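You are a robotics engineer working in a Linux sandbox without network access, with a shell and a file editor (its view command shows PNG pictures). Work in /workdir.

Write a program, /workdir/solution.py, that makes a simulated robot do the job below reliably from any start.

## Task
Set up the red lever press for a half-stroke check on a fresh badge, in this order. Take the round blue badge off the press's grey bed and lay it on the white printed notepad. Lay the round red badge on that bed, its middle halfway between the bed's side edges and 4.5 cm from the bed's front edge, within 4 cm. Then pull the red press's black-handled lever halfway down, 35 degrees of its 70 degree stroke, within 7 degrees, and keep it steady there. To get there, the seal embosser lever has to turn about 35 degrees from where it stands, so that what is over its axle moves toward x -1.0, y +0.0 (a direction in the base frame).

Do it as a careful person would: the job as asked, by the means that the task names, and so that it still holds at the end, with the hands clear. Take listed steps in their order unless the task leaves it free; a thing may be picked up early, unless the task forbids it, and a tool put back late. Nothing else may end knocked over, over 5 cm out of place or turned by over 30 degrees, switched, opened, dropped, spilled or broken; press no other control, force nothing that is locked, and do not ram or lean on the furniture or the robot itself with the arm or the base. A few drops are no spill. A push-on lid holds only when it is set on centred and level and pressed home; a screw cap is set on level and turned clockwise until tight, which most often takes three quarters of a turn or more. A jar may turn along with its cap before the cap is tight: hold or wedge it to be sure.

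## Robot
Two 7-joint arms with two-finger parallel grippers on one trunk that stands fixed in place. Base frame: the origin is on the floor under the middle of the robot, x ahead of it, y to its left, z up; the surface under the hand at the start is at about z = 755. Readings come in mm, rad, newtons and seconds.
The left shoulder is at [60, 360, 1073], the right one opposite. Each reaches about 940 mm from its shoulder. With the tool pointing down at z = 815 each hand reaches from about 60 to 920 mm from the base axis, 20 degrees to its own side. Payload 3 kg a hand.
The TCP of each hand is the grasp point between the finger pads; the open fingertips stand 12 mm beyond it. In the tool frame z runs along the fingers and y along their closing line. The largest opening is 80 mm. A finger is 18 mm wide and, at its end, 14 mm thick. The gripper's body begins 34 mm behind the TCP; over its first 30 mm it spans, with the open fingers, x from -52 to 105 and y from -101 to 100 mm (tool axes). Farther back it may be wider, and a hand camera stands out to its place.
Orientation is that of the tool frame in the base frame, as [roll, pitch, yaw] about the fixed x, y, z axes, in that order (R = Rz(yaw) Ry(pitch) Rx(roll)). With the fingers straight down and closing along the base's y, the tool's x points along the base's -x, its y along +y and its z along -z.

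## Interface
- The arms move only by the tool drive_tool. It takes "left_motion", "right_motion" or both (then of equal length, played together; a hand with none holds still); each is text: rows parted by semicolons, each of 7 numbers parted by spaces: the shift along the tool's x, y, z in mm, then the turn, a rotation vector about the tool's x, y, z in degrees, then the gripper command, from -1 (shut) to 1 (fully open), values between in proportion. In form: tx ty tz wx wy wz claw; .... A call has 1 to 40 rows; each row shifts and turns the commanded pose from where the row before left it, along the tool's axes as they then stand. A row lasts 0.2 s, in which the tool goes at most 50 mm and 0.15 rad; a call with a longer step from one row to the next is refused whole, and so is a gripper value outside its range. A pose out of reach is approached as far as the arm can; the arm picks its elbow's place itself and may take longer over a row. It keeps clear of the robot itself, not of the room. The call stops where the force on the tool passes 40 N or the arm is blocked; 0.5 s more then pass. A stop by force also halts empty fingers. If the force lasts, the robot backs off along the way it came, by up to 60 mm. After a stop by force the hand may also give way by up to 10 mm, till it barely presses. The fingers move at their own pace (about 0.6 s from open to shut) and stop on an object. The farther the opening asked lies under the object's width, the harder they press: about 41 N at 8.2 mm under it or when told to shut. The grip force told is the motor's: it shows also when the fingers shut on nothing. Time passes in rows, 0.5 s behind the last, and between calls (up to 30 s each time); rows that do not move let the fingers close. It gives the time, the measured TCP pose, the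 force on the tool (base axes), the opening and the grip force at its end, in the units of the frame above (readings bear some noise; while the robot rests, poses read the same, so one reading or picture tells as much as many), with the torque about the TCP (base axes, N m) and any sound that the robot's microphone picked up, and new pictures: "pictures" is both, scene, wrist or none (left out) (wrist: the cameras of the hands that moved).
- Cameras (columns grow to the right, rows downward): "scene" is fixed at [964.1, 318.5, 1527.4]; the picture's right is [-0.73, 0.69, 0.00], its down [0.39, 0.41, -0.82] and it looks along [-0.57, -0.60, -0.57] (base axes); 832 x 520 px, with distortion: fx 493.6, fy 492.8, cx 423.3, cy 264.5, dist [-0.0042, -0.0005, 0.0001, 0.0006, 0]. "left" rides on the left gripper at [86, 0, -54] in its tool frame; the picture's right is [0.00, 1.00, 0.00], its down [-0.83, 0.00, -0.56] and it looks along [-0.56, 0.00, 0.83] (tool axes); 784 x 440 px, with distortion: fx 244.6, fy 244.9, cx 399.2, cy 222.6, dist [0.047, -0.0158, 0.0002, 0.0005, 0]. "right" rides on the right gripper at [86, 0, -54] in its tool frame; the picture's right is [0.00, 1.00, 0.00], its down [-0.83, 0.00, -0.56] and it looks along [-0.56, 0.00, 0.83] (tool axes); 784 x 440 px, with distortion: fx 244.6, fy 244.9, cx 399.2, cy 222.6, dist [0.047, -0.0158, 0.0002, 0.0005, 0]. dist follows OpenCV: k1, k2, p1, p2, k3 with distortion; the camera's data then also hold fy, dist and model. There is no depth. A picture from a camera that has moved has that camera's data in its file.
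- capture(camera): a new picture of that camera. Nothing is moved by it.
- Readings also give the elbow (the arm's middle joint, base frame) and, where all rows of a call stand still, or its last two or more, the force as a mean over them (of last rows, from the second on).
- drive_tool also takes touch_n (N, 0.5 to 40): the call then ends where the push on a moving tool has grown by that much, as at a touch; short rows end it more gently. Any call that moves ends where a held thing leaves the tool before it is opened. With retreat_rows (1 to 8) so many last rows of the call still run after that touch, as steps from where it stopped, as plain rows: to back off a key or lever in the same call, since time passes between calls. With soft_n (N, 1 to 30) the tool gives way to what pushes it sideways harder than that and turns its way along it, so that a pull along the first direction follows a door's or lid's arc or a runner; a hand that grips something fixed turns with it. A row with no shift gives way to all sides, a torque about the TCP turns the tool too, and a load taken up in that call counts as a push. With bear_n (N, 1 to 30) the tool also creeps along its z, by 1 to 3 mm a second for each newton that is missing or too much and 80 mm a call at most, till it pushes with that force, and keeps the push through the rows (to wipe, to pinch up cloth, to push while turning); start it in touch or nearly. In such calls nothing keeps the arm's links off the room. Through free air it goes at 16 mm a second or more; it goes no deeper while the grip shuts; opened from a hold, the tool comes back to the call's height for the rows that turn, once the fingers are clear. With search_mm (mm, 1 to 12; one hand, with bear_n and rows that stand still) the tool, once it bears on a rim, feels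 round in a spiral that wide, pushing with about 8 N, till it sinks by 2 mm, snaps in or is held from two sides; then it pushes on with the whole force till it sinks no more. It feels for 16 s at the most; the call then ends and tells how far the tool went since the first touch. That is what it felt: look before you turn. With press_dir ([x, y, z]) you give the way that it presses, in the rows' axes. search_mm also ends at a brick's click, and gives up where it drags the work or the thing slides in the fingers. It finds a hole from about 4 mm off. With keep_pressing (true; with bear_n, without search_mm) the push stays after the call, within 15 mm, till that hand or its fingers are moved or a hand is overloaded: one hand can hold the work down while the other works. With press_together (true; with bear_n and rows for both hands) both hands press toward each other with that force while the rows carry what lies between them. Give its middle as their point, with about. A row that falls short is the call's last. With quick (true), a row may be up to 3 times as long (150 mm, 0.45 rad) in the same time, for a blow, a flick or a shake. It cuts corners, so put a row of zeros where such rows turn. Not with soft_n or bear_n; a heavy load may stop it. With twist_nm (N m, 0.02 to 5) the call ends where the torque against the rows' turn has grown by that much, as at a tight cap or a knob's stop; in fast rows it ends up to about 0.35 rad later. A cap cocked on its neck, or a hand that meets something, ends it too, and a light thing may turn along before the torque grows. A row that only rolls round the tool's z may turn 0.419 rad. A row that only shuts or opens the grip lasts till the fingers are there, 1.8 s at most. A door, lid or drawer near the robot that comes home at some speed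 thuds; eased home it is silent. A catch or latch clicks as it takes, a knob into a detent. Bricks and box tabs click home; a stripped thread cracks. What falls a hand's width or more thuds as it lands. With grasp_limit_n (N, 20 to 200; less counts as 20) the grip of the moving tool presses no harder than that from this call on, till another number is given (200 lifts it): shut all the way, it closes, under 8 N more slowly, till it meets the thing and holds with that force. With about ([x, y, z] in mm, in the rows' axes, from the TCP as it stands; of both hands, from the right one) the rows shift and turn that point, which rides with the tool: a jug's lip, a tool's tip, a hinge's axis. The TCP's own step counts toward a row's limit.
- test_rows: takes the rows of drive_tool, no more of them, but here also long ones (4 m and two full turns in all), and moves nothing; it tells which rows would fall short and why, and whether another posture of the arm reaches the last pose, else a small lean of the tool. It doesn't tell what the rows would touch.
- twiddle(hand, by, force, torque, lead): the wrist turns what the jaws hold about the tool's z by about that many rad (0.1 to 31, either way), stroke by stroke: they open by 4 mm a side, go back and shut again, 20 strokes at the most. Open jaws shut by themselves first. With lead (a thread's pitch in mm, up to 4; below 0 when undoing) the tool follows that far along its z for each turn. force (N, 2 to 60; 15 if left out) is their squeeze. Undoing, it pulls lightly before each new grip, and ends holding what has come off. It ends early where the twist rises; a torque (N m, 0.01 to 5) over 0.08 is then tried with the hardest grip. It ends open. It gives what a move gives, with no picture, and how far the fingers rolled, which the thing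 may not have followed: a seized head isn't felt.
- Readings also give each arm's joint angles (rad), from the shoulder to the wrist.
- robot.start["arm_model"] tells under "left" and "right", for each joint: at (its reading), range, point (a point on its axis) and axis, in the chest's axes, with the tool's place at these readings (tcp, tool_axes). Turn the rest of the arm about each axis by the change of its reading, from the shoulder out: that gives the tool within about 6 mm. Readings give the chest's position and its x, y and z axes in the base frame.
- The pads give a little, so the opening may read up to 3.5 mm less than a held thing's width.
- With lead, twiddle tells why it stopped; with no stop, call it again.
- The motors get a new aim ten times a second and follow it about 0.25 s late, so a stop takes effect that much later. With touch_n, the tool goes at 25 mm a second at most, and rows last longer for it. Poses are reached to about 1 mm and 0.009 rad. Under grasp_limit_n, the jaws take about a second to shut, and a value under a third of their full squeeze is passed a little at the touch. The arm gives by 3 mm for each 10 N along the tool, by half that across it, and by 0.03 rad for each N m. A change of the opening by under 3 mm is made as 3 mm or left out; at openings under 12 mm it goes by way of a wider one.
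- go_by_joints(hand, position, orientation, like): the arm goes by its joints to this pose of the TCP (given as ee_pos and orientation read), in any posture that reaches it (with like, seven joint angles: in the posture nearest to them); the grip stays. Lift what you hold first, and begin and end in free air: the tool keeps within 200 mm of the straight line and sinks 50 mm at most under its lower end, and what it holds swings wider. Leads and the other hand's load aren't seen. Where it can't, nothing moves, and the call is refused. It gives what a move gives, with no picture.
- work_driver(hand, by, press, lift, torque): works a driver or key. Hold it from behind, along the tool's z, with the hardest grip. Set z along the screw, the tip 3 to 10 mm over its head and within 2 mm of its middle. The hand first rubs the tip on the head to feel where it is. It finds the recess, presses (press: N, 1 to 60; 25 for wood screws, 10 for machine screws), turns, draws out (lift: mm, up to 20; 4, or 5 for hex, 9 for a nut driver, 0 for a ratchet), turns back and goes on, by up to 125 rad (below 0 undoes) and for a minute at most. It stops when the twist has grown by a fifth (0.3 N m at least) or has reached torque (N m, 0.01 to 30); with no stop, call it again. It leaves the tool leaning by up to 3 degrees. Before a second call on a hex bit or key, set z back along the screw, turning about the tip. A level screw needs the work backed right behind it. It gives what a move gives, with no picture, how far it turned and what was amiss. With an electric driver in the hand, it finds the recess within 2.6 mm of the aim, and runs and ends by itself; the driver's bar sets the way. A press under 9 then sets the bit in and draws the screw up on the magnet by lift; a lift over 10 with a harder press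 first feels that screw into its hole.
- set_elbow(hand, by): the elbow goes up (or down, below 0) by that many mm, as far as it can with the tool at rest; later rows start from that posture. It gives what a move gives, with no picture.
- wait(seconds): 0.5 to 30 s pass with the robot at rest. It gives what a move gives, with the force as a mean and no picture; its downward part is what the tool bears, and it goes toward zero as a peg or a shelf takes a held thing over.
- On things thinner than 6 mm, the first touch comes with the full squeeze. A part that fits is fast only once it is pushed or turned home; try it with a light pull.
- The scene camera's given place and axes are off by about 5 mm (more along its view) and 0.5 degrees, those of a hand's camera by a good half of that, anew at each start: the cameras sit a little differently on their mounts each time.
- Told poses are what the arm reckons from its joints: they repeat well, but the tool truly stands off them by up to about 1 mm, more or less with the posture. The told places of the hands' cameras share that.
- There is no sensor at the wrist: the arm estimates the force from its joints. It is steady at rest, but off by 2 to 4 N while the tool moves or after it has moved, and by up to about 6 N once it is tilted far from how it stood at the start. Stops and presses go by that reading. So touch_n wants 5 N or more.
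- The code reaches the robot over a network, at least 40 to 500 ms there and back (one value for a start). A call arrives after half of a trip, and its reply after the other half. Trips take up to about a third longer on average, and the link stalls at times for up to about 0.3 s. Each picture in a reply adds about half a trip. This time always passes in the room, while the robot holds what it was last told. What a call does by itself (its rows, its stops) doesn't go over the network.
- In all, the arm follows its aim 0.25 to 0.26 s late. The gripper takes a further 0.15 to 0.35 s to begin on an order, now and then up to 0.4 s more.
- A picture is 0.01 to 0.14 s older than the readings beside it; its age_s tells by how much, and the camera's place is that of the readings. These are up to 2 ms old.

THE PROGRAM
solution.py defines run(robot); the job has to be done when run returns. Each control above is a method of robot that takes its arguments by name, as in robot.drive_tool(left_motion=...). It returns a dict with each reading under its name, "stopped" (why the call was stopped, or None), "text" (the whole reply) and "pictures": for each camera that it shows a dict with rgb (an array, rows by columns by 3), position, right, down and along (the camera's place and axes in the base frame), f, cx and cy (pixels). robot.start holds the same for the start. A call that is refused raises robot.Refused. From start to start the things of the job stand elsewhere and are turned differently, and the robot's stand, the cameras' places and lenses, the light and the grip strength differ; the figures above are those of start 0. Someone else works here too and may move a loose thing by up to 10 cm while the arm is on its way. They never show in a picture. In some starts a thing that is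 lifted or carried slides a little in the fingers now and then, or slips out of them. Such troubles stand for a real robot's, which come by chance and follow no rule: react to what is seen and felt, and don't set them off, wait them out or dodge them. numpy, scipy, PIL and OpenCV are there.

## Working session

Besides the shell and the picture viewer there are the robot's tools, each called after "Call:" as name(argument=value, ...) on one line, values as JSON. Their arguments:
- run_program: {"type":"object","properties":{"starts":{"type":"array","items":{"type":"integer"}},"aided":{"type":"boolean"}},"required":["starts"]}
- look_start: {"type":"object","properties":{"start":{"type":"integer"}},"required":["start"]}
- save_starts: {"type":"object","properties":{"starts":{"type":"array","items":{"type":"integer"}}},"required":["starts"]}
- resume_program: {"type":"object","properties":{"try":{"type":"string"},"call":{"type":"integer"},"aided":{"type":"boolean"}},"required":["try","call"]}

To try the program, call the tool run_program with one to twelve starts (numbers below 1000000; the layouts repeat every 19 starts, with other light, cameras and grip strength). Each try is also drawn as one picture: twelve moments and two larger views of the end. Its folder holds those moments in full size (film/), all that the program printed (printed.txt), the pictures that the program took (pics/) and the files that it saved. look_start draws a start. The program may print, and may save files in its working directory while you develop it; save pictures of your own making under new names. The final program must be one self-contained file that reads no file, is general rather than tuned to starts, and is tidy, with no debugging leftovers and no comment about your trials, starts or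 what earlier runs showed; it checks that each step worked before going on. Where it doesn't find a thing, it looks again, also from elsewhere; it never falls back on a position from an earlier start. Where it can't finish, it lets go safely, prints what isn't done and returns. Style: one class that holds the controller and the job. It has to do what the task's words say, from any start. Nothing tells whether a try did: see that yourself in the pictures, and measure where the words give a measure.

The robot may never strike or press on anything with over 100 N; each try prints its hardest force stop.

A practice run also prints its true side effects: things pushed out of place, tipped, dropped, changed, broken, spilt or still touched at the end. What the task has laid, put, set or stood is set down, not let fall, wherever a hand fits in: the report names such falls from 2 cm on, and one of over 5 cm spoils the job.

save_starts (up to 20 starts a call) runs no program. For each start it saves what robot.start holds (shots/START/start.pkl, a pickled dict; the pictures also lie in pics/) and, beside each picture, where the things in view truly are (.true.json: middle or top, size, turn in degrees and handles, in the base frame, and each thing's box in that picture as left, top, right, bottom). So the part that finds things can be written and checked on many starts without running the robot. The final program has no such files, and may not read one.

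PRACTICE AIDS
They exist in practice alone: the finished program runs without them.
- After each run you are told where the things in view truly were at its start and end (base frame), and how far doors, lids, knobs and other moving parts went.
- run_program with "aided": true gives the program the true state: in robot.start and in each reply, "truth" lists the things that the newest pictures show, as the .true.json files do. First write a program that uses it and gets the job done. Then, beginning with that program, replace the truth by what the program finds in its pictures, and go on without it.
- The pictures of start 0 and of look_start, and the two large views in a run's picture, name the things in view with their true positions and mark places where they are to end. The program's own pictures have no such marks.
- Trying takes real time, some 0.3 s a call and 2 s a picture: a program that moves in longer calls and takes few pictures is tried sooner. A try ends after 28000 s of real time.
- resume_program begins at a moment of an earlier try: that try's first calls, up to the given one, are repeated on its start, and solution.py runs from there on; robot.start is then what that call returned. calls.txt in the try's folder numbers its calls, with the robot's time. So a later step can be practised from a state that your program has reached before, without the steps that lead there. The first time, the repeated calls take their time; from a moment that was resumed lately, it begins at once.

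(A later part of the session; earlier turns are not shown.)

```bash
cd /workdir && cat solution.py | sed -n 1,420p
```

```text
"""Swap the badge on the red lever press and set its lever to half stroke.

Lengths are in mm and angles in degrees. A hand pose is (x, y, z, yaw, lean): the TCP in the base
frame, the turn about the vertical, and how far the fingers point forward from straight down.
The press's frame stands on the table under the middle of the bed's front edge, x toward the column.
"""
import contextlib
import itertools

import cv2
import numpy as np
from scipy import optimize
from scipy.spatial.transform import Rotation

TABLE = 755.0
FREE_Z, TRAVEL_Z, TRAVEL_REACH = TABLE + 420.0, TABLE + 450.0, 630.0
WORK_CENTRE, WORK_REACH = np.array([520.0, -120.0, TABLE]), 480.0

BADGE_RADIUS, BADGE_FACE, BADGE_THICK = 29.0, 27.0, 8.0
PAD_SIZE, PAD_THICK = (140.0, 100.0), 6.0
PAD = ((-70, 70), (-50, 50), (0, PAD_THICK))
PAD_SLOPE = 9.0   # of a badge that lies half on the notepad and half on the table

BED_HEIGHT = 40.0
BED = ((0, 154), (-60, 60), (BED_HEIGHT, BED_HEIGHT))
PRESS_BASE = ((-2, 232), (-61, 61), (3, 39))
PRESS_COLUMN = ((156, 218), (-34.5, 34.5), (39, 130))
PRESS_HEAD = ((90, 206), (-34.5, 34.5), (97, 166))
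PRESS_LABEL = ((90, 90), (-28, 28), (125, 146))
PRESS_WALLS = (((-4, 0, 0), 0.0), ((60, 63, 0), -90.0), ((60, -63, 0), 90.0))   # a point at the foot, the yaw that faces it
UPRIGHT_LEVER = ((130, 160), (-70, -35), (114, 380))
BADGE_SEAT = np.array([44.0, 0.0, BED_HEIGHT])
PIVOT = np.array([145.0, -54.0, 129.0])
HANDLE_SPAN, HANDLE_GRIP, HANDLE_WIDTH = (150.0, 250.0), 230.0, 25.0
HALF_STROKE = 35.0

# Boxes in the tool frame: open fingers, body, front block, camera, wrist.
HAND = np.array([((-9, 9), (40, 55), (-8, 12)), ((-9, 9), (-55, -40), (-8, 12)),
                 ((-10, 10), (40, 66), (-36, -8)), ((-10, 10), (-66, -40), (-36, -8)),
                 ((-23, 23), (-101, 101), (-150, -36)), ((-52, -20), (-18, 18), (-80, -34)),
                 ((20, 111), (-14, 14), (-110, -47)), ((-52, 52), (-52, 52), (-270, -100))], float)
FINGER_TIP, FINGER_HALF_WIDTH = 12.0, 9.0
FINGERS_DOWN = np.diag([-1.0, 1.0, -1.0])
OPEN, SHUT = 1.0, -1.0
OTHER = {"left": "right", "right": "left"}
ELBOW_OUT = [-1.5, 0.95, 1.85, 2.0, -0.85, 1.7, 0.6]   # joint angles that keep the wrist well bent low over the table

GRASP_LEAN = 15.0    # keeps the hand's front block off the press's head
GRASP_DEPTH = 50.0   # deepest place on the bed where the hand still fits over a badge
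DRAG_LEAN, DRAG_DEPTH = 40.5, 104.0   # the lean at which a fingertip gets farthest under the head, and how far at most
DRAG_STROKE = 45.0
WALL_LEAN = 30.0     # the most that keeps the camera off the table at a badge that stands on edge
LOOKOUT = 130.0      # from this far above a spot the hand's camera shows all around it
CARRY_Z = TABLE + BED_HEIGHT + 12.0
LANE, GATE = -45.0, 125.0   # this far before the bed, or beside its middle, the hand may begin to turn
WRIST, WRIST_ROOM = 207.0, 335.0   # the wrist lies so far behind the TCP, and needs such room from the shoulder
YAWS = np.arange(-135.0, 136.0, 15.0)
TOUCH_N = 6.0


# ---------------------------------------------------------------- geometry

def turned(axis, degrees):
    return Rotation.from_euler(axis, degrees, degrees=True).as_matrix()


def tool_axes(pose):
    return turned("z", pose[3]) @ turned("y", -pose[4]) @ FINGERS_DOWN


def backed_off(pose, distance):
    """The pose drawn back along the fingers."""
    return pose - np.r_[tool_axes(pose)[:, 2] * distance, 0.0, 0.0]


def at_height(pose, z):
    return np.r_[pose[:2], z, pose[3:]]


def grasp_pose(spot, yaw):
    """The pose whose fingertips stand either side of a spot and just touch the surface there."""
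    axes = tool_axes([0, 0, 0, yaw, GRASP_LEAN])
    lowest = axes @ [FINGER_HALF_WIDTH, 0.0, FINGER_TIP]
    return np.r_[spot[:2] - axes[:2, 2] * FINGER_TIP, spot[2] - lowest[2], yaw, GRASP_LEAN]


def between(poses, step, turn_step, ease=False):
    """Poses along straight legs through the given ones, the first left out."""
    path = []
    for start, end in zip(poses, poses[1:]):
        span = max(np.linalg.norm((end - start)[:3]) / step, np.linalg.norm((end - start)[3:]) / turn_step)
        shares = np.linspace(0, 1, max(1, int(np.ceil(span * (1.5 if ease else 1.0)))) + 1)[1:]
        path += [start + (end - start) * (s * s * (3 - 2 * s) if ease else s) for s in shares]
    return path


def corners(box):
    return np.array([(x, y, z) for x in box[0] for y in box[1] for z in box[2]], float)


def box_surface(box, step=8.0):
    ticks = [np.linspace(low, high, int((high - low) / step) + 2) for low, high in box]
    points = np.stack(np.meshgrid(*ticks), -1).reshape(-1, 3)
    return np.unique(points[(points[:, :, None] == np.array(box)).any((1, 2))], axis=0)


PRESS_POINTS = np.vstack([box_surface(box) for box in (PRESS_BASE, PRESS_COLUMN, PRESS_HEAD, UPRIGHT_LEVER)])


def from_frame(frame, points):
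    """Base-frame places of points given in a frame (x, y, turn) that stands on the table."""
    return np.asarray(points, float) @ turned("z", frame[2]).T + [frame[0], frame[1], TABLE]


def to_frame(frame, points):
    return (np.asarray(points, float) - [frame[0], frame[1], TABLE]) @ turned("z", frame[2])


def front_views(press):
    """Poses whose camera looks at a press from the front, and under its head."""
    return [np.r_[from_frame(press, place), press[2], 5.0] for place in ((-40, 0, 260), (-60, -40, 330), (-80, 30, 290))]


def over(box, points, margin=0.0):
    """Whether points lie within a box's footprint, grown by a margin."""
    limits = np.array(box[:2], float)
    return ((points[..., :2] > limits[:, 0] - margin) & (points[..., :2] < limits[:, 1] + margin)).all(-1)


def clearance(poses, points):
    """Least distance between the hand at any of the poses and the points; below 0 where they meet."""
    middles, halves, least = HAND.mean(2), np.ptp(HAND, axis=2) / 2, np.inf
    for pose in poses:
        local = (points - pose[:3]) @ tool_axes(pose)
        local = local[(np.abs(local[:, :2]) < 150).all(1)]
        if len(local):
            gaps = np.abs(local[:, None] - middles) - halves
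            least = min(least, (np.linalg.norm(gaps.clip(0), axis=-1) + gaps.max(-1).clip(None, 0)).min())
    return least


# ---------------------------------------------------------------- vision

def prepare(pic, on_hand):
    """A picture with its colour cast taken out and the hand's own fingers masked."""
    rgb = np.asarray(pic["rgb"], np.float32)[..., :3]
    greys = rgb[::4, ::4].reshape(-1, 3)
    greys = greys[(greys.min(1) > 35) & (greys.max(1) < 245) & (greys.min(1) > 0.6 * greys.max(1))]
    cast = np.median(greys / greys.mean(1, keepdims=True), 0) if len(greys) > 200 else np.ones(3)
    clear = np.ones(rgb.shape[:2], np.uint8)
    if on_hand:
        rows, cols = np.indices(clear.shape)
        side, low = np.abs(cols - pic["cx"]) / pic["f"], (rows - pic["cy"]) / pic["f"]
        clear[(low > 0.22) & (side > 0.34) & (side < 0.65 + 1.3 * (low - 0.22))] = 0
        clear[low > 0.68] = 0
    return dict(pic, position=np.asarray(pic["position"], float), colour=(rgb / cast).astype(np.float32), clear=clear)


def project(pic, points):
    """Pixels of base-frame points; NaN for points outside the lens's field."""
    rel = np.asarray(points, float) - pic["position"]
    depth = rel @ np.asarray(pic["along"], float)
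    depth = np.where(depth > 5.0, depth, np.nan)
    x = rel @ np.asarray(pic["right"], float) / depth
    y = rel @ np.asarray(pic["down"], float) / depth
    k1, k2, p1, p2, k3 = pic.get("dist", np.zeros(5))
    r2 = x * x + y * y
    gain = np.where(r2 < 3.6, 1 + r2 * (k1 + r2 * (k2 + r2 * k3)), np.nan)
    u = x * gain + 2 * p1 * x * y + p2 * (r2 + 2 * x * x)
    v = y * gain + p1 * (r2 + 2 * y * y) + 2 * p2 * x * y
    return np.stack([pic["f"] * u + pic["cx"], pic.get("fy", pic["f"]) * v + pic["cy"]], -1)


def in_frame(pic, origin, axes):
    """The picture with its camera's place and axes given in another frame."""
    view = dict(pic, **{key: pic[key] @ axes for key in ("right", "down", "along")})
    return dict(view, position=(pic["position"] - origin) @ axes)


def sample(pic, points):
    """Colours at a 2-D array of points, and which of them the picture shows."""
    uv = np.nan_to_num(project(pic, points), nan=-9.0).astype(np.float32)
    colours = cv2.remap(pic["colour"], uv, None, cv2.INTER_LINEAR, borderMode=cv2.BORDER_REPLICATE)
    return colours, cv2.remap(pic["clear"], uv, None, cv2.INTER_NEAREST) > 0


def level_grid(centre, z, half, step):
    """Points of a level square; rows run along x and columns along y."""
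    ticks = np.arange(-round(half / step), round(half / step) + 1) * step
    x, y = np.meshgrid(centre[0] + ticks, centre[1] + ticks, indexing="ij")
    return np.stack([x, y, np.full_like(x, z)], -1)


def tint(colours, name):
    """How red or blue colours are: about 0 for grey, up to 1 for the pure colour."""
    red, green, blue = colours[..., 0], colours[..., 1], colours[..., 2]
    if name == "blue":
        return np.clip((blue - (red + green) / 2) / (blue + 12.0), 0.0, 1.0)
    not_yellow = np.clip(2.0 - 5.0 * (green - blue) / (red - blue + 8.0).clip(8.0), 0.0, 1.0)
    return np.clip((red - np.maximum(green, blue)) / (red + 12.0), 0.0, 1.0) * not_yellow


def camera_shift(views):
    """How far a hand's camera sits off its told place (tool axes), from the seams between the open
    white fingers and their dark pads. Each view is (picture, TCP, tool axes)."""
    seam = np.vstack([np.linspace((9, 49.2, 10), (9, 48.7, -4.4), 8), np.linspace((7, 48.7, -5.4), (-7, 48.7, -5.4), 8)])
    seam = np.vstack([seam, seam * [1, -1, 1]])
    outward = np.sign(seam * [0, 1, 0])
    shift = np.zeros(3)
    for step, count in ((1.5, 9), (0.3, 6)):
        ticks = np.arange(-count, count + 1) * step
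        shifts = shift + np.stack(np.meshgrid(ticks, ticks, ticks), -1).reshape(-1, 3)
        contrasts = []
        for pic, place, axes in views:
            shell, pad = (sample(pic, place + (seam + side * outward - shifts[:, None]) @ axes.T)[0].mean(-1)
                          for side in (0.5 + 0.6 * step, -0.5 - 0.6 * step))
            contrasts.append(np.tanh((shell - pad) / 120.0))
        edges = np.min(contrasts, 0).reshape(len(shifts), 2, 2, -1).mean(-1)
        score = edges.mean((1, 2)) + edges[:, :, 0].min(1) - (shifts ** 2).sum(1) / 1500.0
        shift = shifts[score.argmax()]
    return shift if score.max() > 0.5 else np.zeros(3)


def fit_badge(pic, name, centre):
    """Fit a level circle to the edge between a badge's face and its white rim: (centre, quality)."""
    angles = np.linspace(0, 2 * np.pi, 48, endpoint=False)
    spokes = np.stack([np.cos(angles), np.sin(angles), 0 * angles], -1)
    radii = np.arange(12.0, 42.0, 0.5)
    centre = np.array(centre, float)
    for _ in range(3):
        colours, seen = sample(pic, centre + spokes[:, None] * radii[:, None])
        strength = tint(colours, name)
        face = np.percentile(strength[:, radii < 22], 75)
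        inside = np.minimum(face, np.roll(strength, 10, 1))   # glare can pale a part of the face
        faded = strength <= 0.62 * inside
        falls = faded & ~np.roll(faded, 1, 1) & (inside > 0.2 * face) & seen & (radii > 18)
        found = falls.any(1)
        if face < 0.15 or found.sum() < 20:
            return centre, 0.0
        edge = centre[:2] + spokes[found, :2] * (radii[falls.argmax(1)][found, None] - 0.25)
        fit = optimize.least_squares(lambda c: np.linalg.norm(edge - c[:2], axis=1) - c[2],
                                     [*centre[:2], BADGE_FACE], loss="cauchy", f_scale=0.8)
        centre[:2] = fit.x[:2]
    slack = 0.9 + np.linalg.norm(centre - pic["position"]) / pic["f"] / 3
    roundness = np.sum(np.abs(fit.fun) < slack) / len(angles)
    return centre, roundness * np.exp(-((fit.x[2] - BADGE_FACE) / 5.0) ** 2)


def badge_fits(pic, name, near, z, reach, most=8):
    """Circle fits to the badge-sized patches of that colour at height z."""
    step = 2.0
    grid = level_grid(near, z, reach + 40, step)
    colours, seen = sample(pic, grid)
    distance = np.linalg.norm(level_grid((0, 0), 0, 36, step), axis=-1)
    face, rim = (distance > 10) & (distance < 23), (distance > 27) & (distance < 34)
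    match = cv2.filter2D(tint(colours, name) * seen, -1, (face / face.sum() - rim / rim.sum()).astype(np.float32))
    within = np.linalg.norm(grid[..., :2] - np.asarray(near)[:2], axis=-1) < reach + 20
    peaks = np.argwhere(within & (match > 0.08) & (match == cv2.dilate(match, np.ones((15, 15)))))
    return [fit_badge(pic, name, grid[row, col]) for row, col in sorted(peaks, key=lambda p: -match[tuple(p)])[:most]]


def fit_sloping_badge(pic, name, near, downhill):
    """Fit a badge that slopes from the notepad's edge down to the table: (centre, quality)."""
    axes = turned("z", downhill) @ turned("y", PAD_SLOPE)
    face = np.r_[near[:2], TABLE + BADGE_RADIUS * np.sin(np.radians(PAD_SLOPE)) + BADGE_THICK]
    centre, quality = fit_badge(in_frame(pic, face, axes), name, np.zeros(3))
    return face + axes @ centre, quality


def fit_leaning_badge(pic, name, press):
    """The best fit of a badge that leans against the press's base or stands on edge beside it:
    (the pose that grips it across its middle, quality)."""
    rests = [(tilt, np.cos(np.radians(tilt)) * min(2 * BADGE_RADIUS, BED_HEIGHT / np.sin(np.radians(tilt))))
             for tilt in range(25, 90, 5)] + [(90, gap) for gap in range(0, 50, 6)]
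    best = None, 0.0
    for (foot, facing), (tilt, gap) in itertools.product(PRESS_WALLS, rests):
        yaw, foot = press[2] + facing, from_frame(press, foot)
        inward, axes = turned("z", yaw)[:, 0], turned("z", yaw) @ turned("y", -tilt)
        face = foot - inward * gap + axes @ [BADGE_RADIUS, 0.0, BADGE_THICK]
        view = in_frame(pic, face, axes)
        if view["position"][2] < 0.4 * np.linalg.norm(view["position"]):
            continue
        for centre, quality in badge_fits(view, name, (0.0, 0.0), 0.0, 70.0, most=3):
            quality *= np.exp(-(centre[0] / 12.0) ** 2)
            if quality > best[1]:
                middle = face + axes @ (centre - [0.0, 0.0, BADGE_THICK / 2]) + [0.0, 0.0, 3.0]
                middle -= inward * max(0.0, 16.0 + (middle - foot) @ inward)
                best = np.r_[middle, yaw, min(tilt / 2, WALL_LEAN)], quality
    return best


def fit_pad(pic, near, reach):
    """The best pale rectangle of the notepad's size on the table: ((x, y, turn), quality)."""
    step = 2.0
    grid = level_grid(near, TABLE + PAD_THICK, reach + 100, step)
    colours, seen = sample(pic, grid)
    seen &= cv2.dilate(np.uint8(tint(colours, "blue") > 0.3), np.ones((7, 7))) == 0   # the badge may hide part of an edge
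    light = cv2.GaussianBlur(np.log(colours.mean(-1) + 10.0), (0, 0), 0.7)
    grey = (colours.min(-1) + 5.0) / (colours.max(-1) + 5.0) > 0.68
    layers = np.dstack([light, seen, grey]).astype(np.float32)
    size, (long, short) = len(grid), (round(side / 2 / step) for side in PAD_SIZE)
    best = None, -np.inf
    for turn in np.arange(0.0, 180.0, 3.0):
        warp = cv2.getRotationMatrix2D(((size - 1) / 2,) * 2, -turn, 1.0)
        light, seen, grey = cv2.split(cv2.warpAffine(layers, warp, (size, size)))
        sides, shown = [], []
        for axis, offset, window in ((0, long, (2 * short - 5, 1)), (1, short, (1, 2 * long - 5))):
            valid = ((np.roll(seen, 2, axis) > 0.99) & (np.roll(seen, -2, axis) > 0.99)).astype(np.float32)
            wide, narrow = (np.roll(light, -gap, axis) - np.roll(light, gap, axis) for gap in (2, 1))
            share = cv2.blur(valid, window)
            for sign in (1, -1):
                edge = 0.75 * np.clip(sign * wide / 0.15, -0.5, 1.0) + 0.25 * np.tanh(sign * narrow / 0.25)
                sides.append(np.roll((cv2.blur(edge * valid, window) + 0.04) / (share + 0.1), sign * offset, axis))
                shown.append(np.roll(share, sign * offset, axis))
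        inside = (2 * short - 6, 2 * long - 6)
        pale = np.minimum(1.0, 1.3 * cv2.blur(grey * seen, inside) / (cv2.blur(seen, inside) + 1e-3))
        score = (np.mean(sides, 0) + np.min(sides, 0)) / 2 * (np.mean(shown, 0) > 0.5) * pale
        row, col = np.unravel_index(score.argmax(), score.shape)
        if score[row, col] > best[1]:
            x, y = grid[0, 0, :2] + step * (cv2.invertAffineTransform(warp) @ [col, row, 1.0])[::-1]
            best = np.array([x, y, turn]), float(score[row, col])
    return best


def fit_press(pic, guess):
    """Match the outline of the press's red body to a picture: ((x, y, turn), quality)."""
    parts = [(corners(box), red) for box, red in
             ((PRESS_BASE, 1), (BED, 0), (PRESS_COLUMN, 1), (PRESS_HEAD, 1), (PRESS_LABEL, 0))]
    zoom = 2
    redness = cv2.resize(tint(pic["colour"], "red") * pic["clear"], None, fx=zoom, fy=zoom)
    evidence = np.clip((redness - 0.28) / 0.12, -1, 1).astype(np.float32)

    def agreement(press):
        mask = np.zeros(evidence.shape, np.uint8)
        for points, red in parts:
            uv = (project(pic, from_frame(press, points)) + 0.5) * zoom - 0.5
            uv = uv[np.isfinite(uv).all(1)]
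            if len(uv) > 2:
                cv2.fillConvexPoly(mask, cv2.convexHull(np.round(uv * 16).astype(np.int32)), red, shift=4)
        mean = cv2.mean(evidence, mask)[0]
        return mean * cv2.countNonZero(mask), mean

    seeds = [np.add(guess, (dx, dy, turn))
             for dx in range(-80, 21, 20) for dy in (-30, 0, 30) for turn in range(-30, 31, 15)]
    press = max(seeds, key=lambda seed: agreement(seed)[0])
    for size in (8.0, 3.0):
        simplex = press + np.vstack([np.zeros(3), np.diag([size, size, size / 2])])
        press = optimize.minimize(lambda p: -agreement(p)[0], press, method="Nelder-Mead",
                                  options=dict(initial_simplex=simplex, xatol=0.1, fatol=5.0)).x
    return press, agreement(press)[1]


def fit_lever(pic, press):
    """The lever's angle, from where a side view shows its dark handle: (angle, quality)."""
    angles = np.arange(-8.0, 76.0, 0.5)
    reach = np.linspace(HANDLE_SPAN[0] + 8, HANDLE_SPAN[1] - 8, 15)
    offsets = np.array([-19.0, -7.0, 0.0, 7.0, 19.0])
    scores = []
    for angle in angles:
        line = from_frame(press, PIVOT + reach[:, None] * turned("y", -angle)[:, 2])
        across = np.cross(line - pic["position"], line[-1] - line[0])
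        across /= np.linalg.norm(across, axis=1, keepdims=True)
        colours, seen = sample(pic, line[:, None] + across[:, None] * offsets[:, None])
        light = np.log(colours.max(-1) + 10.0)
        contrast = light[:, [0, -1]] - light[:, 1:-1].max(1, keepdims=True)
        scores.append(np.mean(np.tanh(contrast / 0.5) * seen[:, [0, -1]], 0).min())
    scores = np.array(scores)
    peak = (scores >= min(0.8 * scores.max(), scores.max())) & (np.abs(angles - angles[scores.argmax()]) < 4)
    return angles[peak].mean(), scores.max()


def raised_points(pics, centre, half):
    """Points on things that stand up from the table, by a plane sweep through the first picture."""
    eye = pics[0]["position"]
    ground = level_grid(centre, TABLE, half, 2.0)
    shares = np.arange(0.0, 200.0, 6.0) / (eye[2] - TABLE)

    def detail(pic, points):
        colours, seen = sample(pic, points)
        light = cv2.GaussianBlur(np.log(colours + 25.0), (0, 0), 0.8)
        return light - cv2.GaussianBlur(light, (0, 0), 3.0), cv2.erode(seen.astype(np.uint8), np.ones((9, 9))) > 0

    reference, usable = detail(pics[0], ground)
    costs = []
    for share in shares:
        others = [detail(pic, ground + (eye - ground) * share) for pic in pics[1:]]
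        mismatch = np.mean([np.abs(texture - reference).mean(-1) for texture, _ in others], 0)
        costs.append(np.where(np.all([seen for _, seen in others], 0), cv2.blur(mismatch, (7, 7)), np.inf))
    costs = np.array(costs)
    flat, best, energy = costs[:3].min(0), costs.min(0), cv2.blur(np.abs(reference).mean(-1), (7, 7))
    raised = usable & np.isfinite(flat) & (best < 0.6 * flat) & (best < 0.55 * energy) & (energy > 0.025)
    raised = cv2.morphologyEx(raised.astype(np.uint8), cv2.MORPH_OPEN, np.ones((3, 3))) > 0
    points = (ground + (eye - ground) * shares[costs.argmin(0)][..., None])[raised]
    return np.unique(np.round(points / 6.0), axis=0) * 6.0


# ---------------------------------------------------------------- the job

class Unfinished(Exception):
    """A step could not be done."""


class PressJob:
    def __init__(self, robot):
        self.robot = robot
        self.readings = dict(robot.start)
        self.claw = {"left": OPEN, "right": OPEN}
        self.shift = {"left": np.zeros(3), "right": np.zeros(3)}
        self.press = None
        self.pad = None
        self.badge = {"blue": None, "red": None}
        self.retrying = False
        self.leaning = None
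        self.clutter = np.zeros((0, 3))
        self.failed_grasps = []
        self.todo = ["lay the blue badge on the notepad", "lay the red badge on the bed", "set the lever to half stroke"]

    # ------------------------------------------------------------ controller

    def frame(self, hand):
```

```bash
cd /workdir && sed -n 420,948p solution.py | head -c 29000
```

```text
    def frame(self, hand):
        """The measured TCP and tool axes."""
        return (np.array(self.readings[f"{hand}_ee_pos"], float),
                Rotation.from_euler("xyz", self.readings[f"{hand}_orientation"]).as_matrix())

    def pose(self, hand):
        place, axes = self.frame(hand)
        upright = axes @ FINGERS_DOWN
        return np.r_[place, np.degrees([np.arctan2(-upright[0, 1], upright[1, 1]), np.arcsin(upright[2, 0])])]

    def rows(self, hand, path):
        """The motion argument that leads the hand from where it is through the poses."""
        (place, axes), rows = self.frame(hand), []
        for pose in path:
            turn = Rotation.from_matrix(axes.T @ tool_axes(pose)).as_rotvec(degrees=True)
            rows.append(" ".join(f"{value:.3f}" for value in (*(pose[:3] - place) @ axes, *turn, self.claw[hand])))
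            place, axes = pose[:3], tool_axes(pose)
        return {f"{hand}_motion": "; ".join(rows)}

    def follow(self, hand, path, **options):
        """Drive through the poses, one a row. False where the robot stopped on the way or fell short."""
        for first in range(0, len(path), 40):
            reply = self.robot.drive_tool(**self.rows(hand, path[first:first + 40]), **options)
            self.readings.update(reply)
            if reply["stopped"]:
                return False
        return np.abs(self.pose(hand) - path[-1]).max() < 12.0

    def move(self, hand, *poses, step=45.0):
        return self.follow(hand, between([self.pose(hand), *poses], step, 7.5, ease=True))

    def feel(self, hand, pose, step=0.6):
        """Creep toward a pose. True where the hand touched something on the way."""
        return not self.follow(hand, between([self.pose(hand), pose], step, 2.0), touch_n=TOUCH_N)

    def grip(self, hand, claw):
        self.claw[hand] = claw
        self.readings.update(self.robot.drive_tool(**{f"{hand}_motion": f"0 0 0 0 0 0 {claw}"}))

    def holds(self, hand, width):
        return self.claw[hand] == SHUT and -7.0 < self.readings[f"{hand}_gripper_width"] - width < 3.0

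    def wait(self, seconds):
        self.readings.update(self.robot.wait(seconds=seconds))

    def in_reach(self, hand, poses):
        path = between([self.pose(hand), *poses], 400.0, 45.0)
        try:
            return "every row is in reach" in self.robot.test_rows(**self.rows(hand, path))["text"]
        except self.robot.Refused:
            return False

    def shoulder(self, hand):
        return np.add(self.readings["chest position"], self.robot.start["arm_model"][hand]["point"][0])

    def wrist_room(self, hand, pose):
        """Distance from the shoulder to the wrist at a pose."""
        return np.linalg.norm(backed_off(pose, WRIST)[:3] - self.shoulder(hand))

    def above(self, hand, pose, distance=LOOKOUT):
        """The pose drawn back along the fingers; where that cramps the arm, raised and set upright instead."""
        if self.at_press(pose) or self.wrist_room(hand, backed_off(pose, LOOKOUT)) > WRIST_ROOM + 20:
            return backed_off(pose, distance)
        return np.r_[pose[:2], pose[2] + distance, pose[3], pose[4] * max(0.0, 1.0 - distance / LOOKOUT)]

    def unfold(self, hand):
        """Give a cramped arm room: lead the hand away from the shoulder and lessen its lean, if the way is free."""
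        pose = self.pose(hand)
        outward = pose[:2] - self.shoulder(hand)[:2]
        roomy = pose + np.r_[outward * 45.0 / np.linalg.norm(outward), 5.0, 0.0, 0.0]
        way = [roomy, np.r_[roomy[:4], min(roomy[4], GRASP_LEAN)]]
        if clearance(between([pose, *way], 15.0, 10.0), self.press_points()) > 5.0:
            self.move(hand, *way, step=20.0)

    def rise(self, hand):
        """Leave the work and go up above everything on the table. False where the arm did not get there."""
        for _ in range(2):
            pose = self.pose(hand)
            if pose[2] < FREE_Z:
                away = self.above(hand, pose, np.clip(TABLE + 170 - pose[2], 0.0, LOOKOUT))
                self.move(hand, away, np.r_[away[:2], TRAVEL_Z, away[3], min(away[4], GRASP_LEAN)])
            if self.pose(hand)[2] >= FREE_Z:
                return True
            if self.wrist_room(hand, self.pose(hand)) < WRIST_ROOM:
                self.unfold(hand)
        return False

    def travel(self, hand, pose):
        """Go to a pose by way of the free air above the table."""
        for _ in range(2):
            if self.rise(hand) and self.move(hand, at_height(pose, max(pose[2], TRAVEL_Z)), pose):
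                return
            if self.rise(hand) or self.pose(hand)[2] > TABLE + 160:
                self.swing_elbow_out(hand)
        raise Unfinished(f"the {hand} arm was stopped on its way")

    def park(self, hand):
        self.travel(hand, np.array([380.0, 340.0 if hand == "left" else -580.0, TRAVEL_Z + 40, 0.0, 0.0]))

    def swing_elbow_out(self, hand):
        """In free air, change the arm's posture to one that is not cramped lower down."""
        x, y, z = self.readings[f"{hand}_ee_pos"]
        with contextlib.suppress(self.robot.Refused):
            self.readings.update(self.robot.go_by_joints(hand=hand, position=[x, y, max(z, TRAVEL_Z)],
                                                         orientation=self.readings[f"{hand}_orientation"], like=ELBOW_OUT))

    # ------------------------------------------------------------ looking

    def look(self, camera):
        """A new picture; a hand's camera is put at its true place, and a held badge is masked."""
        pic = prepare(self.robot.capture(camera=camera)["pictures"][camera], camera != "scene")
        if camera != "scene":
            place, axes = self.frame(camera)
            pic["position"] = pic["position"] + axes @ self.shift[camera]
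            if self.claw[camera] == SHUT:
                held = project(pic, place + corners(((-32, 32), (-36, 36), (-4, 22))) @ axes.T)
                cv2.fillConvexPoly(pic["clear"], cv2.convexHull(held.astype(np.int32)), 0)
        return pic

    def calibrate(self, hand):
        """Park a hand and find its camera's true place from two pictures of its own fingers."""
        views = [(prepare(self.robot.start["pictures"][hand], True), *self.frame(hand))]
        self.park(hand)
        self.shift[hand] = camera_shift(views + [(self.look(hand), *self.frame(hand))])

    def overhead(self, hand, spot):
        """A pose high up, within the arm's reach, whose camera looks down on a spot."""
        shoulder = self.shoulder(hand)[:2]
        offset = np.array([max(spot[0] - 15.0, 300.0), spot[1]]) - shoulder
        return np.r_[shoulder + offset * min(1.0, TRAVEL_REACH / np.linalg.norm(offset)), TRAVEL_Z, 0.0, -12.0]

    def support(self, spot):
        """Height of the surface under a spot."""
        return TABLE + (BED_HEIGHT if self.at_press(spot) else PAD_THICK * self.on_pad(spot))

    def at_press(self, spot):
        return self.press is not None and bool(over(PRESS_BASE, to_frame(self.press, spot[:3])))

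    def on_pad(self, spot, margin=0.0):
        return self.pad is not None and bool(over(PAD, to_frame(self.pad, spot), margin))

    def downhill(self, spot):
        """The yaw that leads down over the notepad's edge at a spot; None where the spot is not beside that edge."""
        if self.on_pad(spot, -5.0) or not self.on_pad(spot, 2 * BADGE_RADIUS):
            return None
        place, half = to_frame(self.pad, spot)[:2], np.array(PAD_SIZE) / 2 - 5.0
        x, y = place - place.clip(-half, half)
        return self.pad[2] + np.degrees(np.arctan2(y, x))

    def spot_badge(self, pic, name, near, reach):
        """Note the spot on which a picture shows the badge to rest, and whether it leans. False if it isn't shown."""
        best, leaning, quality = None, None, 0.5
        for level in (TABLE + BED_HEIGHT,) if self.press is None else (TABLE, TABLE + BED_HEIGHT):
            for centre, _ in badge_fits(pic, name, near, level + BADGE_THICK, reach):
                rest = level if self.press is None else self.support(centre)
                if abs(rest - level) > BED_HEIGHT / 2:
                    continue
                fits = [fit_badge(pic, name, np.r_[centre[:2], rest + BADGE_THICK])]
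                if self.downhill(centre) is not None:
                    fits.append(fit_sloping_badge(pic, name, centre, self.downhill(centre)))
                for middle, fit in fits:
                    if fit > quality:
                        best, quality = np.r_[middle[:2], rest], fit
        if quality < 0.8 and self.retrying:
            pose, fit = fit_leaning_badge(pic, name, self.press)
            if fit > quality:
                best, leaning = np.r_[pose[:2], TABLE], pose
        if best is not None:
            self.badge[name], self.leaning = best, leaning
        return best is not None

    def spot_pad(self, pic, near, reach, least=0.75):
        pad, quality = fit_pad(pic, near, reach)
        if quality > least:
            self.pad = pad
        return quality > least

    def search(self, hand, what, spot, confirm, likely=()):
        """Look for a thing with every camera and from place after place, the likely lookouts first.

        spot(picture, near, reach) notes the thing if the picture shows it; confirm() then makes sure of it.
        """
        lanes = (0.0, 250.0, -200.0) if hand == "left" else (-400.0, -150.0, -600.0)
        for lookout in [None, *likely, *(self.overhead(hand, (x, y)) for x in (430.0, 620.0) for y in lanes)]:
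            if lookout is not None:
                self.travel(hand, lookout)
            cameras = [hand] if lookout is not None else [hand, OTHER[hand], "scene"]
            if any(spot(self.look(camera), WORK_CENTRE, WORK_REACH) for camera in cameras) and confirm():
                return
        raise Unfinished(f"the {what} was not found")

    def find_badge(self, hand, name):
        """Find a badge and bring the hand over it. One that the press hides from there is checked on the way down."""
        def confirm():
            spot = self.badge[name]
            hidden = self.leaning is not None or self.at_press(spot)
            self.travel(hand, self.overhead(hand, spot))
            return hidden or self.spot_badge(self.look(hand), name, spot, 120.0)

        self.search(hand, f"{name} badge", lambda pic, near, reach: self.spot_badge(pic, name, near, reach), confirm,
                    front_views(self.press)[:1] if self.retrying else ())

    def find_pad(self, hand):
        """Find the notepad and bring the hand over it."""
        def confirm():
            self.travel(hand, self.overhead(hand, self.pad))
            return self.spot_pad(self.look(hand), self.pad, 120.0)

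        self.search(hand, "notepad", self.spot_pad, confirm)

    def find_press(self):
        """Find the press by the blue badge on its bed, and measure it from the front."""
        self.find_badge("right", "blue")
        guess = np.r_[self.badge["blue"][:2] - BADGE_SEAT[:2], 0.0]
        for lookout in front_views(guess):
            self.travel("right", lookout)
            press, quality = fit_press(self.look("right"), guess)
            if quality > 0.25:
                self.press = press
                return
        raise Unfinished("the red press was not found")

    def map_clutter(self, hand):
        """From an overhead pose, add what stands on the table below to the things to keep clear of."""
        start, pics = self.pose(hand), [self.look(hand)]
        inward = np.sign((360.0 if hand == "left" else -360.0) - start[1]) or 1.0
        for offset in ((0.0, 80.0 * inward), (-70.0, 0.0)):
            self.move(hand, start + np.r_[offset, 0.0, 0.0, 0.0])
            pics.append(self.look(hand))
        points = raised_points(pics, start, 280.0)
        points = points[~over(PRESS_BASE, to_frame(self.press, points), 15.0) & (points[:, 2] > TABLE + 25)]
        self.clutter = np.vstack([self.clutter, points])

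    # ------------------------------------------------------------ planning

    def seat(self):
        return from_frame(self.press, BADGE_SEAT)

    def press_points(self):
        return np.zeros((0, 3)) if self.press is None else from_frame(self.press, PRESS_POINTS)

    def grasp_poses(self, spot):
        """The poses in which the hand can hold a badge that rests at a spot."""
        return [grasp_pose(spot, yaw) for yaw in ([self.press[2]] if self.at_press(spot) else YAWS)]

    def exits(self, pose, toward):
        """Ways at carrying height from a grasp pose out to where the hand may turn toward another pose."""
        (x, y, _), aim = to_frame(self.press, pose[:3]), to_frame(self.press, toward[:3])
        if self.at_press(pose) and self.at_press(toward):
            options = [[]]
        elif self.at_press(pose):
            options = [[(LANE, y)]] + [[(x, np.sign(aim[1]) * GATE)]] * int(abs(aim[1]) > GATE)
        else:
            aside = y + np.sign(y) * 80.0
            options = [[]] + [[(LANE, y)], [(x, aside), (LANE, aside)], [(x, aside), (0.0, aside)]] * int(x > 0.0)
        z = CARRY_Z + grasp_pose(np.zeros(3), 0.0)[2]
        return [[pose] + [np.r_[from_frame(self.press, (*stop, 0.0))[:2], z, pose[3:]] for stop in [(x, y), *stops]]
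                for stops in options]

    def hazard(self, hand, poses):
        """How near a way through the poses comes to the press, to other things and to the arm's own shoulder."""
        swept = between(poses, 25.0, 15.0)
        unproven = [pose for pose in swept if abs(pose[3] - self.press[2]) > 2.0 or pose[2] < TABLE + BED_HEIGHT
                    or to_frame(self.press, pose[:3])[0] > GRASP_DEPTH]
        return (2 * max(0.0, 18.0 - clearance(unproven, self.press_points()))
                + 2 * max(0.0, 18.0 - clearance(swept, self.clutter))
                + max(0.0, WRIST_ROOM - min(self.wrist_room(hand, pose) for pose in swept)) / 2)

    def awkwardness(self, pose):
        """What speaks against a grasp: it has failed before, or its fingers would close across the notepad's edge."""
        failures = sum(np.linalg.norm((pose - old)[:3]) < 20 and abs((pose - old)[3]) < 25 for old in self.failed_grasps)
        downhill = self.downhill(pose[:3])
        return 6 * failures + (0.0 if downhill is None else 20 * abs(np.sin(np.radians(pose[3] - downhill))))

    def plan(self, hand, starts, ends):
        """The best way for a held badge from one of the starts to one of the ends: a list of poses, both included."""
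        empty, options = self.claw[hand] == OPEN, []
        for start, end in itertools.product(starts, ends):
            for way_out, way_in in itertools.product(self.exits(start, end), self.exits(end, start)):
                way = way_out + way_in[::-1]
                route = [self.above(hand, start), *way] if empty else [*way, self.above(hand, end)]
                legs = np.diff(way, axis=0)
                effort = np.linalg.norm(legs[:, :3], axis=1).sum() / 60 + np.abs(legs[:, 3]).sum() / 20
                options.append((self.hazard(hand, route) + effort + self.awkwardness(start), way, route))
        options.sort(key=lambda option: option[0])
        for _, way, route in options[:20]:
            if self.in_reach(hand, route + [at_height(route[-1], TRAVEL_Z)] * (not empty)):
                return way
        return options[0][1]

    # ------------------------------------------------------------ badges

    def draw_out(self, hand, spot):
        """Slide a badge forward from under the press's head with one fingertip; the hand passes beside the head."""
        x, y, _ = to_frame(self.press, spot)
        side = 1.0 if y >= 0 else -1.0
        forward = np.r_[turned("z", self.press[2])[:, 0], 0.0, 0.0]

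        def finger_at(depth, lift):
            attitude = np.r_[self.press[2], np.interp(depth, (55.0, 88.0), (GRASP_LEAN, DRAG_LEAN))]
            tip = tool_axes(np.r_[0, 0, 0, attitude]) @ [FINGER_HALF_WIDTH, -45.0 * side, FINGER_TIP]
            point = (depth, side * max(abs(y), 12.0), BED_HEIGHT + BADGE_THICK + lift)
            return np.r_[from_frame(self.press, point) - tip, attitude]

        aim = min(x - 15.0, DRAG_DEPTH)
        if self.move(hand, finger_at(aim - 50.0, 15.0), finger_at(aim - 15.0, 5.0), step=15.0):
            touched = self.feel(hand, finger_at(aim, 4.0))
            over_badge = self.pose(hand) - forward * 1.2 * touched
            if self.move(hand, over_badge) and self.feel(hand, at_height(over_badge, over_badge[2] - 9.0)):
                start, stroke = self.pose(hand), min(DRAG_STROKE, x - BADGE_SEAT[0] + 4.0)
                self.follow(hand, between([start, start - forward * stroke], 3.0, 2.0), bear_n=8.0,
                            press_dir=(-self.frame(hand)[1][2]).tolist())
        here = self.pose(hand)
        self.move(hand, at_height(here, here[2] + 8.0) - forward * 3.0, finger_at(45.0, 20.0), step=10.0)

    def lay_flat(self, hand, pose):
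        """Take a badge from where it leans against the press, and put it down flat a little way off."""
        if self.move(hand, backed_off(pose, 25.0), step=15.0):
            self.feel(hand, pose)
            self.grip(hand, SHUT)
            self.carry(hand, np.r_[pose[:3] + turned("z", pose[3]) @ [-60.0, 0.0, 5.0], pose[3], 0.0])
            self.let_go(hand)

    def pick(self, hand, name):
        """Close in on a badge, looking again on the way, and grip it. False where that failed."""
        for _ in range(8):
            spot = self.badge[name]
            buried = self.at_press(spot) and to_frame(self.press, spot)[0] > GRASP_DEPTH
            poses = self.grasp_poses(self.seat() if buried else spot) if self.leaning is None else [self.leaning]
            pose = poses[0] if len(poses) == 1 else self.plan(hand, poses, self.grasp_poses(self.seat()))[0]
            lookout = self.above(hand, pose)
            if self.hazard(hand, [self.pose(hand), lookout]) > 3.0:
                self.travel(hand, lookout)
            for stop in (lookout, self.above(hand, pose, 45.0)):
                if not (self.move(hand, stop) and self.spot_badge(self.look(hand), name, spot, 130.0)):
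                    self.failed_grasps.append(pose)
                    return False
                if np.linalg.norm(self.badge[name] - spot) > 8.0:
                    break
            else:
                if self.leaning is not None:
                    self.lay_flat(hand, self.leaning)
                elif buried:
                    self.draw_out(hand, self.badge[name])
                else:
                    return self.close_on(hand, grasp_pose(self.badge[name], pose[3]))
            if not (self.move(hand, lookout) and self.spot_badge(self.look(hand), name, spot, 130.0)):
                return False
        return False

    def close_on(self, hand, pose):
        """Feel for the surface with the open fingers and shut them on the badge just above it."""
        if (self.move(hand, at_height(pose, pose[2] + 16.0), step=15.0)
                and not self.feel(hand, at_height(pose, pose[2] + 4.0), step=1.5)):
            self.feel(hand, at_height(pose, pose[2] - 8.0))
        if abs(self.pose(hand)[2] - pose[2]) < PAD_THICK + 1.5:
            self.move(hand, at_height(pose, self.pose(hand)[2] + 0.8))
            self.grip(hand, SHUT)
        if not self.holds(hand, 2 * BADGE_RADIUS):
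            self.failed_grasps.append(pose)
        return self.holds(hand, 2 * BADGE_RADIUS)

    def carry(self, hand, *poses):
        return self.move(hand, *poses, step=25.0) and self.holds(hand, 2 * BADGE_RADIUS)

    def set_down(self, hand, pose):
        """Lower the held badge till it rests, and let go. False where it was lost before that."""
        if not self.carry(hand, at_height(pose, pose[2] + 12.0)):
            return False
        if not self.feel(hand, at_height(pose, pose[2] + 5.0), step=1.5):
            self.feel(hand, at_height(pose, pose[2] - 8.0))
        rested = self.holds(hand, 2 * BADGE_RADIUS)
        self.grip(hand, OPEN)
        self.move(hand, self.above(hand, self.pose(hand)), step=30.0)
        return rested

    def bring_to_pad(self, hand):
        """Carry the held badge over the notepad, following it if it was moved, and set it down."""
        for _ in range(4):
            aim = self.pad
            *way, pose = self.plan(hand, [self.pose(hand)], self.grasp_poses(np.r_[aim[:2], TABLE + PAD_THICK]))
            if not self.carry(hand, *way[1:]):
                return False
            if not any(self.spot_pad(self.look(camera), aim, 130.0, least=0.55) for camera in (hand, OTHER[hand], "scene")):
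                if not self.carry(hand, self.above(hand, pose)):
                    return False
                self.spot_pad(self.look(hand), aim, 130.0, least=0.55)
            if np.linalg.norm(self.pad[:2] - aim[:2]) < 10.0:
                return self.set_down(hand, pose)
        return False

    def bring_to_bed(self, hand):
        *way, pose = self.plan(hand, [self.pose(hand)], self.grasp_poses(self.seat()))
        return self.carry(hand, *way[1:]) and self.set_down(hand, pose)

    def lies_right(self, pic, name):
        """Whether a picture shows the badge at the place that the job asks for."""
        if name == "blue":
            return (self.spot_pad(pic, self.pad, 120.0) and self.spot_badge(pic, name, self.pad, 130.0)
                    and self.on_pad(self.badge[name], 3.0 - BADGE_RADIUS))
        return self.spot_badge(pic, name, self.seat(), 130.0) and np.linalg.norm(self.badge[name] - self.seat()) < 15.0

    def transfer(self, hand, name, bring):
        """Pick a badge up and bring it to its place, as often as it takes till it is seen to lie there."""
        for attempt in range(12):
            self.retrying = attempt > 0
            self.find_badge(hand, name)
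            if self.wrist_room(hand, self.pose(hand)) < 2 * WRIST_ROOM and self.rise(hand):
                self.swing_elbow_out(hand)
            if self.pick(hand, name) and bring(hand):
                if self.lies_right(self.look(hand), name):
                    break
                self.travel(hand, self.overhead(hand, self.pose(hand)))
                if self.lies_right(self.look(hand), name):
                    break
            self.let_go(hand)
            self.rise(hand)
            if name == "blue":
                self.find_pad(hand)
        else:
            raise Unfinished(f"the {name} badge could not be laid in its place")
        self.retrying = False

    def let_go(self, hand):
        """Open the hand, after lowering a held badge onto whatever is below it."""
        if self.holds(hand, 2 * BADGE_RADIUS):
            self.feel(hand, at_height(self.pose(hand), TABLE), step=1.0)
        if self.claw[hand] != OPEN:
            self.grip(hand, OPEN)

    # ------------------------------------------------------------ lever

    def handle_pose(self, angle):
        """The pose that holds the end of the handle, in line with the lever."""
        return np.r_[from_frame(self.press, PIVOT + HANDLE_GRIP * turned("y", -angle)[:, 2]), self.press[2], angle]

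    def lever_angle(self, hand):
        """Measure the lever from high at its side, where the pale table lies behind the handle."""
        for lookout in ((110.0, -125.0, 535.0), (40.0, -150.0, 500.0), (150.0, -90.0, 500.0)):
            self.travel(hand, np.r_[from_frame(self.press, lookout), self.press[2] + 90.0, -10.0])
            angle, quality = fit_lever(self.look(hand), self.press)
            if quality > 0.4:
                return angle
        raise Unfinished("the lever's handle was not found")

    def pull(self, hand, angle):
        """Grip the handle where it stands and lead it along its arc to half stroke."""
        pose = self.handle_pose(angle)
        self.travel(hand, backed_off(pose, 70.0))
        if self.feel(hand, pose, step=5.0):
            return False
        self.grip(hand, SHUT)
        if not self.holds(hand, HANDLE_WIDTH):
            return False
        arc = np.linspace(angle, HALF_STROKE, int(abs(HALF_STROKE - angle)) + 2)[1:]
        return self.follow(hand, [self.handle_pose(a) for a in arc]) and self.holds(hand, HANDLE_WIDTH)

    def set_lever(self, hand):
        """Pull the lever halfway. If it stays there by itself the hand leaves it; if not, the hand holds it."""
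        angle, sprang_back = self.lever_angle(hand), 0
        for _ in range(5):
            pulled = self.pull(hand, angle)
            if pulled:
                self.wait(4.0)
                if sprang_back >= 2:
                    return
            self.grip(hand, OPEN)
            self.move(hand, backed_off(self.pose(hand), 70.0), step=20.0)
            angle = self.lever_angle(hand)
            if abs(angle - HALF_STROKE) < 3.5:
                self.wait(3.0)
                later, quality = fit_lever(self.look(hand), self.press)
                if quality > 0.3 and abs(later - angle) < 1.5:
                    return
                angle = self.lever_angle(hand)
            sprang_back += pulled
        raise Unfinished("the lever did not stay at half stroke")

    # ------------------------------------------------------------ the whole

    def hand_for(self, spot):
        """The hand on the same side of the press as a spot."""
        return "left" if spot[1] > self.press[1] else "right"

    def work(self):
        for hand in ("left", "right"):
            self.calibrate(hand)
        self.find_press()

        self.find_pad("right")
        hand = self.hand_for(self.pad)
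        if hand != "right":
            self.park("right")
            self.find_pad(hand)
        self.map_clutter(hand)
        self.transfer(hand, "blue", self.bring_to_pad)
        self.park(hand)
        self.todo.pop(0)

        self.find_badge("left", "red")
        hand = self.hand_for(self.badge["red"])
        if hand != "left":
            self.park("left")
            self.find_badge(hand, "red")
        self.map_clutter(hand)
        self.transfer(hand, "red", self.bring_to_bed)
        self.park(hand)
        self.todo.pop(0)

        self.set_lever("right")
        self.todo.pop(0)

    def run(self):
        try:
            self.work()
        except (Unfinished, self.robot.Refused) as trouble:
            print(f"Stopped: {trouble}. Not done: {'; '.join(self.todo)}.")
            for hand in ("left", "right"):
                try:
                    self.let_go(hand)
                    self.rise(hand)
                except self.robot.Refused as refusal:
                    print(f"The {hand} hand could not be drawn back: {refusal}")
        else:
            print("Done: blue badge on the notepad, red badge on the bed, lever at half stroke.")


def run(robot):
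    PressJob(robot).run()
```

```bash
cd /workdir && for s in 034_start311 035_start882481 035_start260003; do echo == $s; ls runs/$s; cat runs/$s/printed.txt | tail -5; done; cat runs/035_start260003/calls.txt | cut -c1-200 | sed -n 50,100p
```

```text
== 034_start311
calls.txt
film
film.png
pics
printed.txt
solution.py
Done: blue badge on the notepad, red badge on the bed, lever at half stroke.
== 035_start882481
calls.txt
film
film.png
pics
printed.txt
solution.py
Done: blue badge on the notepad, red badge on the bed, lever at half stroke.
== 035_start260003
calls.txt
film
film.png
pics
printed.txt
solution.py
Done: blue badge on the notepad, red badge on the bed, lever at half stroke.
50 79.8 s drive_tool
51 80.0 s capture
52 80.9 s drive_tool
53 81.0 s capture
54 82.4 s drive_tool
55 82.6 s capture
56 84.2 s drive_tool
57 86.4 s drive_tool
58 89.4 s drive_tool
59 90.2 s drive_tool
60 92.0 s drive_tool
61 92.4 s test_rows
62 99.0 s drive_tool
63 99.1 s capture
64 100.6 s drive_tool
65 102.2 s drive_tool
66 105.0 s drive_tool
67 106.2 s drive_tool
68 108.8 s drive_tool
69 108.9 s capture
70 112.0 s drive_tool
71 116.5 s drive_tool
72 116.6 s capture
73 119.1 s drive_tool
74 119.3 s capture
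75 119.5 s capture
76 120.8 s drive_tool
77 121.0 s capture
78 122.5 s drive_tool
79 122.7 s capture
80 123.3 s capture
81 125.2 s drive_tool
82 125.3 s capture
83 130.1 s go_by_joints
84 130.5 s test_rows
85 133.3 s drive_tool
86 133.5 s capture
87 134.9 s drive_tool
88 135.0 s capture
89 136.4 s drive_tool
90 138.6 s drive_tool
91 140.8 s drive_tool
92 141.6 s drive_tool
93 143.4 s drive_tool
94 143.5 s test_rows
95 149.2 s drive_tool
96 150.0 s drive_tool
97 151.7 s drive_tool
98 154.6 s drive_tool
99 156.0 s drive_tool
100 158.1 s drive_tool
```

```bash
cd /workdir && cat shim.py; echo ------; cat brief.py; echo -----; cat runs/036_start260003/printed.txt | head; cat runs/036_start260003/solution.py; wc -l runs/035_start260003/calls.txt
```

```text
_LOG = []
def _wrap():
    import functools, time
    def fmt(v):
        if isinstance(v, dict): return '{..}'
        if isinstance(v, np.ndarray): return str(np.round(v, 1).tolist()) if v.size < 7 else f'arr{v.shape}'
        if isinstance(v, (float, np.floating)): return f'{v:.2f}'
        if isinstance(v, (list, tuple)): return '(' + ','.join(fmt(x) for x in (v if len(v) < 5 else [v[0], '..', v[-1]])) + ')'
        if callable(v): return 'fn'
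        return str(v)
    g = globals()
    for n in ('fit_pad', 'fit_press', 'fit_lever', 'camera_shift'):
        def mk(f, n=n):
            def w(*a, **k):
                t = time.process_time(); r = f(*a, **k); _LOG.append(f'    {n} -> {fmt(r)} cpu {time.process_time()-t:.1f}'); return r
            return w
        g[n] = mk(g[n])
    for n in ('spot_badge', 'plan', 'draw_out', 'pick', 'close_on', 'set_down', 'lies_right', 'pull', 'search', 'in_reach', 'look'):
        def mk(f, n=n):
            def w(self, *a, **k):
                t = time.process_time(); r = f(self, *a, **k)
                extra = fmt(self.badge[a[1]]) if n == 'spot_badge' else ''
                if n == 'plan': a = a[:1]; r_ = ' '.join(str(np.round(p[[0, 1, 3]]).astype(int).tolist()) for p in r)
                else: r_ = r
                _LOG.append(f'  {n}{fmt(a if n != "in_reach" else a[1][-1])} -> {fmt(r_)} {extra} cpu {time.process_time()-t:.1f}'); return r
            return w
        setattr(PressJob, n, mk(getattr(PressJob, n)))
    class Spy:
        def __init__(s, r): s._r = r; s.start = r.start; s.Refused = r.Refused; s.n = 0; s.T = {}
        def __getattr__(s, n):
            f = getattr(s._r, n)
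            def w(**k):
                s.n += 1; r = f(**k)
                if n == 'drive_tool':
                    h = 'left' if 'left_motion' in k else 'right'
                    _LOG.append(f"#{s.n} t{r['clock']} {h[0]} n{k[h+'_motion'].count(';')+1} {[x for x in k if 'motion' not in x]} p{r[h+'_ee_pos']} F{r[h+'_force']} w{r[h+'_gripper_width']} q{np.round(r[h+'_joint angles'],2).tolist()} {'STOP '+r['stopped'][:110] if r['stopped'] else ''}")
                if n == 'go_by_joints':
                    h = k['hand']; _LOG.append(f"#{s.n} t{r['clock']} {h[0]} n0 ['joints'] p{r[h+'_ee_pos']} F{r[h+'_force']} w{r[h+'_gripper_width']} q{np.round(r[h+'_joint angles'],2).tolist()} {'STOP '+r['stopped'][:110] if r['stopped'] else ''}")
                if n == 'test_rows' and 'every row' not in r['text']: _LOG.append('  TEST ' + r['text'][:300])
                if n == 'capture': _LOG.append(f"#{s.n} capture {k['camera']}")
                for t in r.get('truth') or []:
                    if t['name'] in ('blue badge blank', 'red badge blank', 'pad of statements') and s.T.get(t['name']) != (t['centre'], t['tilt']):
                        s.T[t['name']] = (t['centre'], t['tilt']); _LOG.append(f"  TRUTH {t['name']} {t['centre']} tilt {t['tilt']}")
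                return r
            return w
    return Spy
_Spy = _wrap()
def run(robot):
    try:
        PressJob(_Spy(robot)).run()
    finally:
        open('log.txt', 'w').write('\n'.join(_LOG) + '\n')
------
import sys,re
# brief view of a log: truth changes that are not due to carrying, results of steps, stops
for f in sys.argv[1:]:
    print('==',f); last=''; w={'l':80,'r':80}; out=[]
    for l in open(f+'/log.txt'):
        l=l.rstrip()
        m=re.match(r'#(\d+) t(\S+) (\w) n\d+ \[.*?\] p(\[.*?\]) F(\[.*?\]) w(\S+)',l)
        if m:
            last=f'#{m[1]}{m[3]}'; old=w[m[3]]; w[m[3]]=float(m[6])
            if 'STOP' in l and 'changed by' not in l: out.append(f'{last} '+l[l.index('STOP'):][:90])
            if old<70 and w[m[3]]<70 and abs(old-w[m[3]])>1: out.append(f'{last} width {old}->{w[m[3]]}')
            continue
        if l.startswith('#'): last=l.split()[0]; continue
        s=re.sub(r' *cpu.*','',l.strip()).replace('.0','').replace('{..},','')
        if s.startswith('TRUTH'):
            if min(w.values())>70 or 'pad' in s or not s.endswith(('tilt 0','tilt 1')): out.append(last+' '+s.replace(' badge blank','').replace(' of statements',''))
        elif s.startswith(('draw_out','pull','TEST')) or ('False' in s and not s.startswith('in_reach')): out.append(s[:90])
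        elif s.startswith(('pick','set_down')): out.append(s.split('(')[0])
    print(' | '.join(out))
-----
stopped in row 12 (right hand): the force on the tool changed by as much as was asked; the commanded pose now lies on the row's line, as far along as the tool got [489.9, -151.5, 808.7] [-0.1, -1.0, 0.6]
def run(robot):
    print(robot.start["stopped"], robot.start["right_ee_pos"], robot.start["right_force"])
117 runs/035_start260003/calls.txt
```

```bash
cd /workdir && cat core.py shim.py > solution.py
```

```text
(no output)
```

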